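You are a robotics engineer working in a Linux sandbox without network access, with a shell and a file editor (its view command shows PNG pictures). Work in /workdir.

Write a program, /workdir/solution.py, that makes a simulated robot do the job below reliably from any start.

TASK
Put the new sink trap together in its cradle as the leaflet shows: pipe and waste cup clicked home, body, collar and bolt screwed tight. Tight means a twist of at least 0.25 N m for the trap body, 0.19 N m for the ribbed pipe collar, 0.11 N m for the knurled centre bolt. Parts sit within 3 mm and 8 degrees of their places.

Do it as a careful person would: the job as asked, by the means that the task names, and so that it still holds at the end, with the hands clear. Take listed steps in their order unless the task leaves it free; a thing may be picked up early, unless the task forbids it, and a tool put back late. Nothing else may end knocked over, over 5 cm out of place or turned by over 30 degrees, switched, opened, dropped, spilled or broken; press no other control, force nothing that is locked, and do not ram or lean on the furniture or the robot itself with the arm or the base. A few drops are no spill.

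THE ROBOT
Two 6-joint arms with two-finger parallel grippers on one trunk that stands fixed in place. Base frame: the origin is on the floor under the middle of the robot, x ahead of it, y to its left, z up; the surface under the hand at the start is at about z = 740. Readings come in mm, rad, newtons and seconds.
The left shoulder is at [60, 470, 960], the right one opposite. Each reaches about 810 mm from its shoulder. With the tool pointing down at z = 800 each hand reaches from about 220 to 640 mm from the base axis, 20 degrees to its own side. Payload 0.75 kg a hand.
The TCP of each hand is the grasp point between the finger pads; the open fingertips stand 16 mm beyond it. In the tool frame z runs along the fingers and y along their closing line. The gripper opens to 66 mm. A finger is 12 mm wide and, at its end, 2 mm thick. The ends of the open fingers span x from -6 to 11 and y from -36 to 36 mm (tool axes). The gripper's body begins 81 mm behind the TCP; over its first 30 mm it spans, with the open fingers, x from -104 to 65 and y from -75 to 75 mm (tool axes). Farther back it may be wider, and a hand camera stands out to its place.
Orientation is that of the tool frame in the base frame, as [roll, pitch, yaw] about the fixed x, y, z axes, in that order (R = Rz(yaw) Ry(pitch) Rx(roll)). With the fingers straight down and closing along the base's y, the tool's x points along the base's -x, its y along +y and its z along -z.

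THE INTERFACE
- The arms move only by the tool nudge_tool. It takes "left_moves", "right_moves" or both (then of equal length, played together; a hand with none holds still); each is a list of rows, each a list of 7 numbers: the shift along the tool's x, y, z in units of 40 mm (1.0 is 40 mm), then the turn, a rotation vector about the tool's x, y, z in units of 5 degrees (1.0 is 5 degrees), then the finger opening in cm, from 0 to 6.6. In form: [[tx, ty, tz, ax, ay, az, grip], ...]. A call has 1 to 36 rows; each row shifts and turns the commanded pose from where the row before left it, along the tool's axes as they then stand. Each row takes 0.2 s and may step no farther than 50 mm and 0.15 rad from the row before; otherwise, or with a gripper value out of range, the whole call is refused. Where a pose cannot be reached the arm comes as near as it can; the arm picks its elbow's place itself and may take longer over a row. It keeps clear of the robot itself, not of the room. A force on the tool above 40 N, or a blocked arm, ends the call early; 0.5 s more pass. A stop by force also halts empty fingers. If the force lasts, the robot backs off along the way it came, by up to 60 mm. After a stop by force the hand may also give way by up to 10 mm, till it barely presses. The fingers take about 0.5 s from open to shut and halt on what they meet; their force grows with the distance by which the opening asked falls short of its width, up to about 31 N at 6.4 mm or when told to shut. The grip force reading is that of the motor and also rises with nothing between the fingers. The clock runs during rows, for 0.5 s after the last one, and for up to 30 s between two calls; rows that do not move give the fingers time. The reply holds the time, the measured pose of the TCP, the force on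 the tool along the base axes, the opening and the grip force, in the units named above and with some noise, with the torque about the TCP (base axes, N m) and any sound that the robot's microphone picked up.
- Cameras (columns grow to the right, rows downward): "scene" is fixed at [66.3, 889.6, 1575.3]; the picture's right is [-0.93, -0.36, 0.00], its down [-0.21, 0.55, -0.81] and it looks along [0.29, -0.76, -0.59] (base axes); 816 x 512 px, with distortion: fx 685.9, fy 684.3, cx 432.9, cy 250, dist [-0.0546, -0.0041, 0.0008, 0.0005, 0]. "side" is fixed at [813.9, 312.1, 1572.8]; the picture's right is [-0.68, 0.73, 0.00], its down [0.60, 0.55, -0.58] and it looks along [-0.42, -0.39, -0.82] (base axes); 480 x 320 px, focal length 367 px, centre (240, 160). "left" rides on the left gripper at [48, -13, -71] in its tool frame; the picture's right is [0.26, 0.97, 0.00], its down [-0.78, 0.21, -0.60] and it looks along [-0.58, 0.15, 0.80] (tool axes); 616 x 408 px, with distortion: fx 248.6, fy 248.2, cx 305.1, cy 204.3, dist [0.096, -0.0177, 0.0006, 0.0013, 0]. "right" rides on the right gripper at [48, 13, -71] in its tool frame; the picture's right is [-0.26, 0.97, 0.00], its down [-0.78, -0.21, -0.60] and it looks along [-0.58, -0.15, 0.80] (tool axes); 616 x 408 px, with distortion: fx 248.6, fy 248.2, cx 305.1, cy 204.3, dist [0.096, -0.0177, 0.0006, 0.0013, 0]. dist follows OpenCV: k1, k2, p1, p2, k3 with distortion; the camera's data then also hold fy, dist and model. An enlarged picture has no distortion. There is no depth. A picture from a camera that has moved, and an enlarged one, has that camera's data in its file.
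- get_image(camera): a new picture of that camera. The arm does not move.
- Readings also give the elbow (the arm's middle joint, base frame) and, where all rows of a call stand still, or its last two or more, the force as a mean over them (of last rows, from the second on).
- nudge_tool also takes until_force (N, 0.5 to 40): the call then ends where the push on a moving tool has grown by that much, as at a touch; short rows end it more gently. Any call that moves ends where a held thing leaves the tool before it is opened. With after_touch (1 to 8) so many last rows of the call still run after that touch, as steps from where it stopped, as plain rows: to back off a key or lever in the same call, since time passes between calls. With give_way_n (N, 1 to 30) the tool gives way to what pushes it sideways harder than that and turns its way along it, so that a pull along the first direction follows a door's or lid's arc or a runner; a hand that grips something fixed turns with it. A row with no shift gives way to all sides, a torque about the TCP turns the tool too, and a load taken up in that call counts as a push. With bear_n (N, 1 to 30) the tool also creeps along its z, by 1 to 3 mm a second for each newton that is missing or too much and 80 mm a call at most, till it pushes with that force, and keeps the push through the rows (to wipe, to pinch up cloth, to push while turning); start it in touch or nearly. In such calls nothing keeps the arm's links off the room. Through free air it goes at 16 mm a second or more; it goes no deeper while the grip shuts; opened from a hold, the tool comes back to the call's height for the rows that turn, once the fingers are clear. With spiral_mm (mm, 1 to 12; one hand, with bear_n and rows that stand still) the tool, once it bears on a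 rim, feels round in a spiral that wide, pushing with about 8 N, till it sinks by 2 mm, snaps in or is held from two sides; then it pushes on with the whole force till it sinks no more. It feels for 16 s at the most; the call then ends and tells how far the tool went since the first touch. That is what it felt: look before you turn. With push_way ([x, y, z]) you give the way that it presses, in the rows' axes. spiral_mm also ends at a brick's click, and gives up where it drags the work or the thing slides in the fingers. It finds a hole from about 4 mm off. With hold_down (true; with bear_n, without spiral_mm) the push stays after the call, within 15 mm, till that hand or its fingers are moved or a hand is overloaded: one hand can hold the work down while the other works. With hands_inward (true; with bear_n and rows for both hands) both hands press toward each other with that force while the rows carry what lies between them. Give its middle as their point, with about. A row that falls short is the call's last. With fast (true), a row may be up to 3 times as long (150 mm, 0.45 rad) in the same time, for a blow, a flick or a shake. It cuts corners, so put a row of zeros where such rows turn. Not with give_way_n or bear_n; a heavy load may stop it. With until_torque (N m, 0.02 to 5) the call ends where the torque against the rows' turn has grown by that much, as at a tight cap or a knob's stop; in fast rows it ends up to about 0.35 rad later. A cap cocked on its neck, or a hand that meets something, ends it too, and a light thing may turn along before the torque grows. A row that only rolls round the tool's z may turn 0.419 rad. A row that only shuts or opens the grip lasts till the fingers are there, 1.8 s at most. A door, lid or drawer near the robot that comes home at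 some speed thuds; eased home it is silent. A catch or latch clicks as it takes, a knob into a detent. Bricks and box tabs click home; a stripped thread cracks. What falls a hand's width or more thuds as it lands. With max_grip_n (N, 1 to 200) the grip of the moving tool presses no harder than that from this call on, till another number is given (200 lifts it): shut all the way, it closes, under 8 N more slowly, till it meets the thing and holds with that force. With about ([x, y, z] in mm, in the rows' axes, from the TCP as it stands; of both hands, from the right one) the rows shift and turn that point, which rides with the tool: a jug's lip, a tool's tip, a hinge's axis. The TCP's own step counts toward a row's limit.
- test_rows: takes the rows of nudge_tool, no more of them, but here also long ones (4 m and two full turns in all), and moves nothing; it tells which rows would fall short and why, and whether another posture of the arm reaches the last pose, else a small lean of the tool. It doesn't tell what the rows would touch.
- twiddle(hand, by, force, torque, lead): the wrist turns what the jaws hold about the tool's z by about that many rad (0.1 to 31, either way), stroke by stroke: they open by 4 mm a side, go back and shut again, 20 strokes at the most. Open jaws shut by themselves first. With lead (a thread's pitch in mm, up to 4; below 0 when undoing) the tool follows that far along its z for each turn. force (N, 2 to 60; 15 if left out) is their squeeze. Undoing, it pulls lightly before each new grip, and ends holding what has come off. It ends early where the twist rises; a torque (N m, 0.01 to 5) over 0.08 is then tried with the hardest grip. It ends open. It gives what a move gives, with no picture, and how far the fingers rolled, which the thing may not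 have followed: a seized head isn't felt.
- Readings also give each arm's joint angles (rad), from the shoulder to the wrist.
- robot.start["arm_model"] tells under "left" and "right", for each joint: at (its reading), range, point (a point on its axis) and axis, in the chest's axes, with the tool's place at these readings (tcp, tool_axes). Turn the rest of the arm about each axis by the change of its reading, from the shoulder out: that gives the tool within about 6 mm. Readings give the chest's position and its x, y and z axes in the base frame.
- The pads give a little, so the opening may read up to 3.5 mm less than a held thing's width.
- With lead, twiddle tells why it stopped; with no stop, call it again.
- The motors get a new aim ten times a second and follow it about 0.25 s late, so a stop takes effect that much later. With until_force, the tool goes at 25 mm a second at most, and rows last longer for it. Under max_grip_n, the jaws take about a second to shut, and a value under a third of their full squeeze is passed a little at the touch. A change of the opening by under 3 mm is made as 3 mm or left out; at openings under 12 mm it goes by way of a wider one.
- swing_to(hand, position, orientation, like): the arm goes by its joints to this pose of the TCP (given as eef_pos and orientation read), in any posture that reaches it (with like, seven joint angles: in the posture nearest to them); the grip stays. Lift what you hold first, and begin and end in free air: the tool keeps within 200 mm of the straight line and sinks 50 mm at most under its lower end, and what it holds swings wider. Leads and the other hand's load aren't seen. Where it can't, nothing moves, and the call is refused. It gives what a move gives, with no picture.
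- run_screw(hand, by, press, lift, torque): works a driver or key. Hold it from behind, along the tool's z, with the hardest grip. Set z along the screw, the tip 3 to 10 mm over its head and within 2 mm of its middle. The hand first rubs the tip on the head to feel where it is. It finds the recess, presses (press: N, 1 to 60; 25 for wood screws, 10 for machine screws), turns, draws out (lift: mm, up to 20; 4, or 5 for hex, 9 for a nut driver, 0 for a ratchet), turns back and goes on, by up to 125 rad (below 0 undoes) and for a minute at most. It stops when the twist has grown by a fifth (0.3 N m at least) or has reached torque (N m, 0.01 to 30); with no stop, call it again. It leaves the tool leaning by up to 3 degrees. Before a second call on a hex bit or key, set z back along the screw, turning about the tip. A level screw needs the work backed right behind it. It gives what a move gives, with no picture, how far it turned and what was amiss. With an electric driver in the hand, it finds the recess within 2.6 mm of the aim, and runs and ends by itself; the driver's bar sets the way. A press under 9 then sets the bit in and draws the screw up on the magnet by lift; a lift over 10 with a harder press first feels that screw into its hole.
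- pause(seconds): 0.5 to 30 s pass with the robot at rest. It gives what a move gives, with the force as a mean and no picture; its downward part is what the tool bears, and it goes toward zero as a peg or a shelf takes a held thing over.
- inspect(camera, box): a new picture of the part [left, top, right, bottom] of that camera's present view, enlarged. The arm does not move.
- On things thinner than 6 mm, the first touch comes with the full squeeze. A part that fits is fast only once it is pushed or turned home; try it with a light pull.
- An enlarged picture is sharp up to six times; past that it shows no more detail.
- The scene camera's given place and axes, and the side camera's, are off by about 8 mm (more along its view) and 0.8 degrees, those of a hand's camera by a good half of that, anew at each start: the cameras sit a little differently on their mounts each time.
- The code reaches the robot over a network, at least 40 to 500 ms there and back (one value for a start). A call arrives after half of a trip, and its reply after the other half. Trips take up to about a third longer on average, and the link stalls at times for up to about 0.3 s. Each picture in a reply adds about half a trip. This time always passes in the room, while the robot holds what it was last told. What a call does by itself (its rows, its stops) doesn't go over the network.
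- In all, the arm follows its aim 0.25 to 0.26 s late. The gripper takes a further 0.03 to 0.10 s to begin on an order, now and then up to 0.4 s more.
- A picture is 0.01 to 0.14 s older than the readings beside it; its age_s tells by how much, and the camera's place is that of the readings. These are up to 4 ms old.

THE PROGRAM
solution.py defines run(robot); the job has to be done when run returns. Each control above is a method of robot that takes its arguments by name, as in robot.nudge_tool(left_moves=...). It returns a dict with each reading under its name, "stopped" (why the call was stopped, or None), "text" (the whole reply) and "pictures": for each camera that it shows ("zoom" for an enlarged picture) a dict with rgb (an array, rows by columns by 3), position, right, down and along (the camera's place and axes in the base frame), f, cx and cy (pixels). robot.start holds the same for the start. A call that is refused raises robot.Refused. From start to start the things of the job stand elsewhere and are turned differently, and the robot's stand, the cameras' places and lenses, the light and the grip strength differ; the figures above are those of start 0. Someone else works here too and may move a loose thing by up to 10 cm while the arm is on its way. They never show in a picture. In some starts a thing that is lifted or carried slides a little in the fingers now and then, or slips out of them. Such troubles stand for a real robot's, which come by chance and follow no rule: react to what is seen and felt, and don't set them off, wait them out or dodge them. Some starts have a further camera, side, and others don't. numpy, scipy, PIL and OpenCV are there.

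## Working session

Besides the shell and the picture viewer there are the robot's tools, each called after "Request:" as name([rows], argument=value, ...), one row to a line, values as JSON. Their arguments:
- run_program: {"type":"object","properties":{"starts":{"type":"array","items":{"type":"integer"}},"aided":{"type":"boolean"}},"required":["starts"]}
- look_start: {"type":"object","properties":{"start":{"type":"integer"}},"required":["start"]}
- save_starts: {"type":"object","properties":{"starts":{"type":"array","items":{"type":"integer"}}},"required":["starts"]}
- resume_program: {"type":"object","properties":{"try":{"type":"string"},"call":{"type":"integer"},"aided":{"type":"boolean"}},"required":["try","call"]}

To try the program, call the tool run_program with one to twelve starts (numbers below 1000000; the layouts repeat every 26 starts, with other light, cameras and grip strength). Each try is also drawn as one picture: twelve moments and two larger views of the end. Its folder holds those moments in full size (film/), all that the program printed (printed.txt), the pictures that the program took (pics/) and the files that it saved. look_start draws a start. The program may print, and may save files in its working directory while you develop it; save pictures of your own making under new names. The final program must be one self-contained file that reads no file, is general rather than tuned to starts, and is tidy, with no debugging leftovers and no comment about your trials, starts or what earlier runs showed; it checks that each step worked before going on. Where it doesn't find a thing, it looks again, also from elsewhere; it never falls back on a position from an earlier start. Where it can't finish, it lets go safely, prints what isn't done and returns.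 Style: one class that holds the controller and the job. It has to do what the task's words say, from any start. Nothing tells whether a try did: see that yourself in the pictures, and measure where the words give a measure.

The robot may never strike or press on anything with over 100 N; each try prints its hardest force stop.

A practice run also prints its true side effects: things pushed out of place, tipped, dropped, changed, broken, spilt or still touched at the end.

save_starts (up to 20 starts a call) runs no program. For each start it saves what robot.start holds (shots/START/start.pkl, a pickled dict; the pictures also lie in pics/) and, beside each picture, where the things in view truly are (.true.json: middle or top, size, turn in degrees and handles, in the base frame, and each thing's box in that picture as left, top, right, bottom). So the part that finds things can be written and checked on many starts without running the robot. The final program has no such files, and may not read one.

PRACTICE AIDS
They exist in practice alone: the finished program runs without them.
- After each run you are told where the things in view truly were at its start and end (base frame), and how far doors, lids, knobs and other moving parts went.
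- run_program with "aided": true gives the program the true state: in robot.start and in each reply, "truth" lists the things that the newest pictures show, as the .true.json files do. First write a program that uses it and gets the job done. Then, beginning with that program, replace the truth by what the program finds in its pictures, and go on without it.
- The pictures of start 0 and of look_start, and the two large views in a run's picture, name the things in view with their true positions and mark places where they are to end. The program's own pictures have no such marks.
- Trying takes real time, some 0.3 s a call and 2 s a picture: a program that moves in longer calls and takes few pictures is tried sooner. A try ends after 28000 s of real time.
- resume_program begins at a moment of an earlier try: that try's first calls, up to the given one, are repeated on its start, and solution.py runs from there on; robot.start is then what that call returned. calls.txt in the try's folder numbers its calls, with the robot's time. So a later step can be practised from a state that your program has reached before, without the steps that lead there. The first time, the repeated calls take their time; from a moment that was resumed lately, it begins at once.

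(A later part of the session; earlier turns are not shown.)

```bash
cd /workdir/runs; cut -c1-170 031_start0/printed.txt | head -34; grep -n "max_grip" 03[01]_start0/calls.txt | cut -c1-200 | tail -8; cut -c1-170 033_start0/printed.txt | tail -22;  cut -c1-170 034_start0/printed.txt
```

```text
plan left washer tilt 35 costs 1.71 0.76 az 345.0 315.0
  see washer near left 0.70 n168 st5.7 at [  9.7 159.7   9.1] tilt [-0.  0.] 
  >  t 346.1 gap 37.7 gf 3.4 F [-2.7, 2.3, 2.1] Tq [0.0, 0.03, 0.05] tcp [  7.  160.   19.6]
  see washer lift left 0.82 n158 st0.9 at [  9.1 160.   38.8] tilt [-0.  -0.2] 
[[-0.79  0.21 -0.57  3.23]
 [ 0.26  0.97 -0.   -0.16]
 [ 0.55 -0.15 -0.82  9.06]
 [ 0.    0.    0.    1.  ]]
  see washer  left 0.85 n158 st0.0 at [  0.2  -1.2 203.1] tilt [-0.9  0.9] 
  see pipe  left 0.89 n156 st0.1 at [ 0.2 -1.3 73.6] tilt [-0.1  0.2] 
  see washer  right 0.77 n67 st0.9 at [ -0.1  -1.  203.2] tilt [-1.1  0.7] 
  see pipe  right 0.80 n158 st1.3 at [ 0.4 -1.2 73.6] tilt [-0.1  0.2] 
 settled False [ 1.8 -0.6  3.7]
saved washer0 360.5
[[-0.79  0.21 -0.57  3.31]
 [ 0.26  0.97 -0.01 -0.15]
 [ 0.55 -0.15 -0.82  8.92]
 [ 0.    0.    0.    1.  ]]
  > in 163.4 t 363.5 gap 39.1 gf 9.3 F [-0.8, 0.9, 3.7] Tq [0.05, 0.08, 0.03] tcp [ -0.1   1.1 172.6]
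  see washer  right 0.76 n54 st2.4 at [  1.6  -0.5 166.3] tilt [0.3 2.9] 
[[-0.8   0.23 -0.55  1.81]
 [ 0.26  0.97  0.03  0.1 ]
 [ 0.54 -0.12 -0.83  6.5 ]
 [ 0.    0.    0.    1.  ]]
  > in 135.2 t 369.0 gap 38.9 gf 8.3 F [-1.2, 0.9, 5.7] Tq [-0.01, 0.13, -0.02] tcp [ -0.4  -0.3 141.6]
  see washer  right 0.66 n46 st1.2 at [  0.4  -2.  136.2] tilt [4.5 0.4] 
[[-0.76  0.26 -0.6   1.56]
 [ 0.25  0.96  0.09 -0.67]
 [ 0.6  -0.08 -0.79  5.5 ]
 [ 0.    0.    0.    1.  ]]
  see washer  right 0.78 n106 st10.2 at [ -1.3  -2.3 124.4] tilt [-0.3  0.2] 
  see pipe  right 0.78 n114 st3.2 at [ 0.3 -1.  73.7] tilt [-0.1  0.2] 
  see washer  left 0.76 n85 st6.8 at [  0.1  -0.8 123.9] tilt [-0.5 -0.2] 
  see pipe  left 0.85 n154 st0.4 at [ 0.  -1.3 73.8] tilt [-0.1  0.2] 
  > in 166.2 t 622.1 gap 0.0 gf 23.6 F [0.4, -0.3, -0.9] Tq [-0.05, -0.04, -0.02] tcp [  2.7  -0.2 210.3]
  > in 147.3 t 624.9 gap 0.0 gf 23.8 F [-1.3, 0.8, 1.5] Tq [-0.03, -0.03, 0.0] tcp [  0.7   0.2 191.4]
  see cup  right 0.16 n367 st5.2 at [ -0.5  -0.7 147.3] tilt [ 0.4 -0.4] 
  see pipe  right 0.00 n0 st0.0 at [ 0.2 -1.5 74. ] tilt [0.  0.1] 
saved cup1 624.9
  > push 2 part z 139.4 t 626.3 gap 0.0 gf 23.7 F [-1.6, 1.4, 0.0] Tq [-0.03, -0.02, 0.0] tcp [  0.2   0.7 183.5]
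  > push 4 part z 137.9 t 627.2 gap 0.0 gf 23.1 F [4.5, -4.4, -0.1] Tq [0.05, 0.0, 0.01] tcp [ -0.9   1.7 182. ]
  > push 6 part z 134.8 t 628.2 gap 0.0 gf 24.2 F [3.4, -4.6, 1.0] Tq [0.05, 0.12, 0.03] tcp [ -2.1   3.2 178.9]
  > push 8 part z 136.1 t 629.2 gap 0.0 gf 23.1 F [2.1, -2.1, -0.5] Tq [0.07, 0.04, 0.01] tcp [ -3.1   2.9 180.2]
  > push 10 part z 136.1 t 630.3 gap 0.0 gf 23.4 F [3.0, -2.3, 0.0] Tq [-0.05, -0.02, 0.0] tcp [ -2.8   3.4 180.3]
  > push 12 part z 135.4 t 631.3 gap 0.0 gf 23.7 F [0.6, -0.2, 3.5] Tq [-0.03, -0.08, 0.02] tcp [ -3.1   4.1 179.5]
  > push 14 part z 135.6 t 632.3 gap 0.0 gf 23.7 F [4.1, -3.8, 7.4] Tq [0.04, -0.06, 0.02] tcp [ -3.7   4.6 179.7]
  > push 16 part z 135.6 t 633.3 gap 0.0 gf 24.0 F [4.7, -4.2, 9.7] Tq [-0.04, -0.06, -0.04] tcp [ -3.5   6.3 179.7]
  > push 18 part z 135.8 t 634.2 gap 0.0 gf 23.5 F [5.0, -5.5, 11.6] Tq [0.12, 0.02, 0.0] tcp [ -5.1   8.  179.9]
  > push 20 part z 135.9 t 635.2 gap 0.0 gf 23.8 F [4.9, -3.7, 16.1] Tq [0.08, -0.06, 0.01] tcp [ -5.5   8.5 179.9]
  > push 22 part z 136.0 t 636.2 gap 0.0 gf 22.9 F [-1.9, 1.4, 19.9] Tq [0.05, -0.1, -0.02] tcp [ -5.7   9.1 180. ]
  > push 24 part z 136.0 t 637.2 gap 0.0 gf 23.5 F [-0.8, 1.6, 23.1] Tq [0.05, -0.14, -0.03] tcp [ -5.7   9.3 180. ]
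  see pipe  right 0.00 n0 st0.0 at [ 0.2 -1.5 74. ] tilt [0.  0.1] 
  see cup  right 0.17 n447 st6.9 at [  0.4  -2.1 139.1] tilt [ 0.7 -0.7] 
  see pipe  left 0.83 n37 st0.0 at [ 0.1 -1.5 73.8] tilt [-0.   0.1] 
  see cup  left 0.16 n401 st4.4 at [  0.4  -2.1 139.1] tilt [ 0.7 -0.7] 
saved cup2 641.9
plan left cup tilt 40 costs 0.89 0.14 az 285.0 315.0
  see cup near left 0.82 n458 st3.2 at [-12.9  87.7  -0. ] tilt [-0.  -0.1] 
  >  t 606.0 gap 65.8 gf 0.0 F [-3.7, 2.3, 1.1] Tq [0.04, 0.04, -0.07] tcp [-13.   89.2  44.1]
  see cup  left 0.84 n413 st2.4 at [-12.8  87.5  -0. ] tilt [ 0.  -0.1] 
  > shut t 608.1 gap 56.8 gf 31.5 F [-2.1, 1.5, 0.9] Tq [0.04, -0.03, 0.02] tcp [-12.1  87.7  43.9]
  see cup  left 0.87 n406 st0.6 at [-11.9  87.2   0.6] tilt [-0.2 -0.2] 
  >  t 609.4 gap 56.8 gf 31.0 F [-1.4, 0.2, -2.7] Tq [0.01, -0.05, 0.08] tcp [-14.2  87.1  43.7]
  see cup  left 0.84 n405 st0.0 at [-14.4  86.7   0.4] tilt [ 0.2 -0.2] 
[27.53 -0.11 33.44]
  >  t 610.8 gap 56.8 gf 31.1 F [4.8, -3.2, -2.5] Tq [0.0, 0.07, -0.03] tcp [-11.9  87.4  53. ]
  see cup  left 0.83 n405 st0.0 at [-11.4  86.7   9.6] tilt [-0.6  0.1] 
[27.54 -0.11 33.44]
  >  t 612.2 gap 56.8 gf 31.3 F [0.0, -0.2, -2.9] Tq [-0.03, -0.04, 0.07] tcp [-11.7  88.3  58.4]
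  see cup  left 0.83 n405 st0.0 at [-11.6  87.7  15. ] tilt [-0.2 -0.2] 
[27.55 -0.12 33.44]
  >  t 613.7 gap 56.8 gf 30.5 F [0.2, 0.7, -3.2] Tq [-0.01, -0.06, 0.08] tcp [-11.9  87.8  73.7]
  see cup  left 0.82 n405 st0.0 at [-11.8  87.3  30.4] tilt [-0.1 -0.3] 
[27.54 -0.12 33.45]
```

```bash
cd /workdir/runs; grep -n "max_grip" 031_start0/calls.txt | cut -c1-260 | tail -4; tail -5 031_start0/calls.txt | cut -c1-260; ls 034_start0 035* -d; ls | sed -n '43,62p' | tr '\n' ' '; for r in 035 036 037 038 039 040 041; do echo == $r; cut -c1-150 ${r}_start0/printed.txt | grep -v "^ *\[" | tail -14; done
```

```text
257 397.7 s nudge_tool
258 401.1 s nudge_tool
259 404.1 s nudge_tool
260 407.9 s nudge_tool
261 407.9 s inspect
034_start0
035_start0
035_start0 036_start0 037_start0 038_start0 039_start0 040_start0 041_start0 042_start0 042_start6 043_start0 043_start6 044_start0 044_start1 044_start11 044_start12 044_start2 044_start23 044_start3 044_start4 044_start6 == 035
  see pipe  right 0.61 n17 st0.2 at [ 0.1 -1.6 74. ] tilt [0.  0.1] 
saved cup1 631.5
  > push 2 part z 152.4 t 632.9 gap 56.3 gf 29.5 F [2.2, -0.9, 7.2] Tq [0.08, 0.14, 0.0] tcp [ -2.    0.4 196.5]
  > push 4 part z 152.3 t 633.9 gap 56.3 gf 29.5 F [1.5, -0.6, 11.3] Tq [-0.03, -0.02, -0.04] tcp [ -1.9   0.4 196.4]
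  > push 6 part z 152.4 t 634.8 gap 56.3 gf 29.3 F [2.5, -2.2, 12.4] Tq [-0.24, -0.23, -0.05] tcp [ -2.3   1.  196.5]
  > push 8 part z 152.4 t 635.8 gap 56.3 gf 29.9 F [5.4, -5.3, 14.2] Tq [-0.09, -0.12, -0.01] tcp [ -2.5   1.2 196.5]
  > push 10 part z 152.5 t 636.8 gap 56.3 gf 29.1 F [0.2, -0.7, 14.2] Tq [-0.21, -0.28, 0.02] tcp [ -3.    1.8 196.6]
  > push 12 part z 152.6 t 637.8 gap 56.3 gf 29.3 F [-0.4, 0.8, 15.4] Tq [-0.25, -0.26, 0.03] tcp [ -3.8   2.9 196.7]
  > push 14 part z 152.1 t 638.8 gap 56.3 gf 29.1 F [7.9, -6.9, 21.8] Tq [0.01, -0.2, 0.08] tcp [ -4.4   4.3 196.2] heard: snap
  see pipe  right 0.63 n15 st0.1 at [ 0.1 -1.6 74. ] tilt [0.  0.1] 
  see cup  right 0.65 n445 st0.2 at [ -0.6  -2.  151.4] tilt [ 0.1 -0.3] 
  see pipe  left 0.00 n0 st0.0 at [ 0.1 -1.7 74. ] tilt [0.  0.1] 
  see cup  left 0.78 n464 st1.5 at [ -0.3  -1.6 151.1] tilt [ 0.1 -0.2] 
saved cup2 644.3
== 036
 settled False [0.2 0.5 4.5]
  >  t 671.6 gap 3.8 gf 30.4 F [-0.3, 0.1, -2.6] Tq [0.08, -0.11, -0.01] tcp [-20.3  16.7 220.5]
saved gasket0 671.6
  > in 194.1 t 674.0 gap 3.8 gf 30.9 F [0.4, 0.6, 0.3] Tq [0.04, 0.03, 0.01] tcp [-20.5  14.2 211.7]
  see gasket  right 0.88 n109 st0.1 at [ -0.1  -4.1 194. ] tilt [0.1 0.5] 
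  see cup  right 0.15 n261 st4.8 at [ -0.2  -1.5 151.1] tilt [ 0.1 -0.2] 
  see gasket  left 0.95 n76 st0.5 at [ -0.2  -4.  194.1] tilt [0.3 0.5] 
  see cup  left 0.19 n289 st5.4 at [ -0.2  -1.5 151.1] tilt [ 0.1 -0.2] 
  >  t 676.4 gap 11.6 gf 0.0 F [1.3, 2.4, 1.7] Tq [-0.06, 0.09, 0.0] tcp [-20.6  13.8 210.8] heard: thud
  see gasket  left 0.01 n127 st0.1 at [ -0.3  -4.1 193.9] tilt [0.3 0.5] 
  see cup  left 0.06 n381 st0.2 at [ -0.2  -1.5 151.1] tilt [ 0.1 -0.2] 
  see gasket  right 0.04 n172 st0.6 at [ -0.3  -4.1 193.9] tilt [0.3 0.5] 
  see cup  right 0.09 n416 st2.1 at [ -0.2  -1.5 151.1] tilt [ 0.1 -0.2] 
saved gasket1 680.4
== 037
 settled True [-0.2 -0.4  3. ]
  >  t 679.7 gap 3.5 gf 31.1 F [0.6, 0.6, 1.8] Tq [-0.07, 0.0, -0.02] tcp [-20.3  15.9 219.8]
saved gasket0 679.7
  > in 197.0 t 681.8 gap 3.5 gf 30.7 F [2.0, 4.3, 10.7] Tq [-0.04, 0.06, 0.02] tcp [-19.3  17.  215.6]
  see gasket  right 0.79 n122 st0.3 at [  0.7  -0.9 197.2] tilt [-0.3 -0.5] 
  see cup  right 0.57 n260 st29.3 at [ -0.1  -1.5 151.2] tilt [ 0.1 -0.1] 
  see gasket  left 0.84 n120 st17.3 at [  0.9  -1.1 196.8] tilt [-0.4 -0.4] 
  see cup  left 0.49 n256 st52.0 at [ -0.2  -1.4 151.2] tilt [ 0.1 -0.1] 
  >  t 684.9 gap 12.5 gf 0.1 F [-2.2, -2.2, 0.2] Tq [0.12, -0.06, 0.04] tcp [-20.8  17.9 216.7]
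  see gasket  left 0.93 n172 st1.5 at [ -0.6  -1.5 195.4] tilt [-0.  -0.1] 
  see cup  left 0.75 n275 st2.1 at [  0.   -1.4 151.2] tilt [ 0.1 -0.1] 
  see gasket  right 0.81 n181 st10.4 at [ -0.6  -1.7 195.1] tilt [-0.1 -0.2] 
  see cup  right 0.73 n289 st6.8 at [  0.1  -1.3 151.2] tilt [ 0.1 -0.2] 
saved gasket1 688.8
== 038
  see cup  right 0.79 n250 st0.9 at [ -0.4  -1.2 151.1] tilt [ 0.  -0.1] 
  see flange  left 0.48 n206 st4.1 at [ -0.7  -3.9 214.6] tilt [0.3 0.6] 
  see cup  left 0.69 n296 st1.6 at [ -0.3  -1.2 151.1] tilt [ 0.  -0.1] 
 settled False [-0.6  0.1  1.8]
saved flange0 728.7
  > in 196.1 t 731.3 gap 58.3 gf 30.4 F [3.1, 2.7, 3.7] Tq [-0.15, -0.05, -0.01] tcp [ -2.2  -2.7 218.2]
  > in 195.6 t 733.7 gap 58.3 gf 30.5 F [3.5, 3.3, 10.1] Tq [-0.22, -0.08, -0.01] tcp [ -1.   -3.6 217.7]
  see flange  left 0.65 n145 st0.4 at [  2.2  -0.3 195.2] tilt [-1.  -0.8] 
  see cup  left 0.14 n215 st2.3 at [ -0.3  -1.2 151.1] tilt [ 0.  -0.1] 
  see cup  left 0.57 n239 st3.2 at [ -0.3  -1.1 151.1] tilt [ 0.  -0.1] 
  see flange  left 0.64 n258 st35.3 at [  0.3  -1.2 188.1] tilt [ 0.1 -0. ] 
  see cup  right 0.73 n82 st0.8 at [  0.1  -1.1 151.4] tilt [ 0.  -0.1] 
  see flange  right 0.75 n282 st0.9 at [  0.5  -1.5 187.9] tilt [-0.  -0.1] 
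saved flange1 738.1
== 039
  File "solution.py", line 8, in run
    G,G2=L.plan(h,name); L.pick(h,name,G); L.say(h); az=-45*DEG
                         ~~~~~~^^^^^^^^^^
  File "/workdir/dev/lab.py", line 71, in pick
    self.near(h,name,G); self.set_fingers(h,0,force); self.hold(h,name); self.say(h,'shut')
    ~~~~~~~~~^^^^^^^^^^
  File "/workdir/dev/lab.py", line 48, in near
    T=self.frames[name]@G; self.glide(h,T,8,rest=2); self.settle(h,T,1.2)
                           ~~~~~~~~~~^^^^^^^^^^^^^^
  File "/tmp/all_src_1000.py", line 940, in glide
    raise Setback('a pose is out of reach')
common.Setback: a pose is out of reach
== 040
== 041
   tilt 30 .......................545...................... from az 135
   tilt 35 ....................522111225................... from az 135
   tilt 40 ...................42111111124.................. from az 135
   tilt 45 ..................5211111111125................. from az 135
   tilt 50 ..................3111111111113................. from az 135
   tilt 55 .................521111222111126................ from az 135
   tilt 60 .................422222343222224................ from az 135
   tilt 65 .................3222235.4322223................ from az 135
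-12.798546600723931 0.02200781403987362
  see bolt near left 0.51 n87 st3.9 at [110.7  26.6   0. ] tilt [-0.  -0.1] 
  > shut t 755.8 gap 0.0 gf 24.2 F [0.9, 0.1, -2.1] Tq [0.03, -0.04, -0.06] tcp [105.8  31.2  35.4] stops so far: 1, the hardest at 40 N
  see bolt lift left 0.01 n52 st0.0 at [110.2  26.1  29.4] tilt [-0.1  0.3] 
  >  t 757.3 gap 0.0 gf 24.2 F [5.5, -2.4, -4.0] Tq [-0.01, -0.07, 0.03] tcp [105.2  30.8  64.7] stops so far: 1, the hardest at 40 N
```

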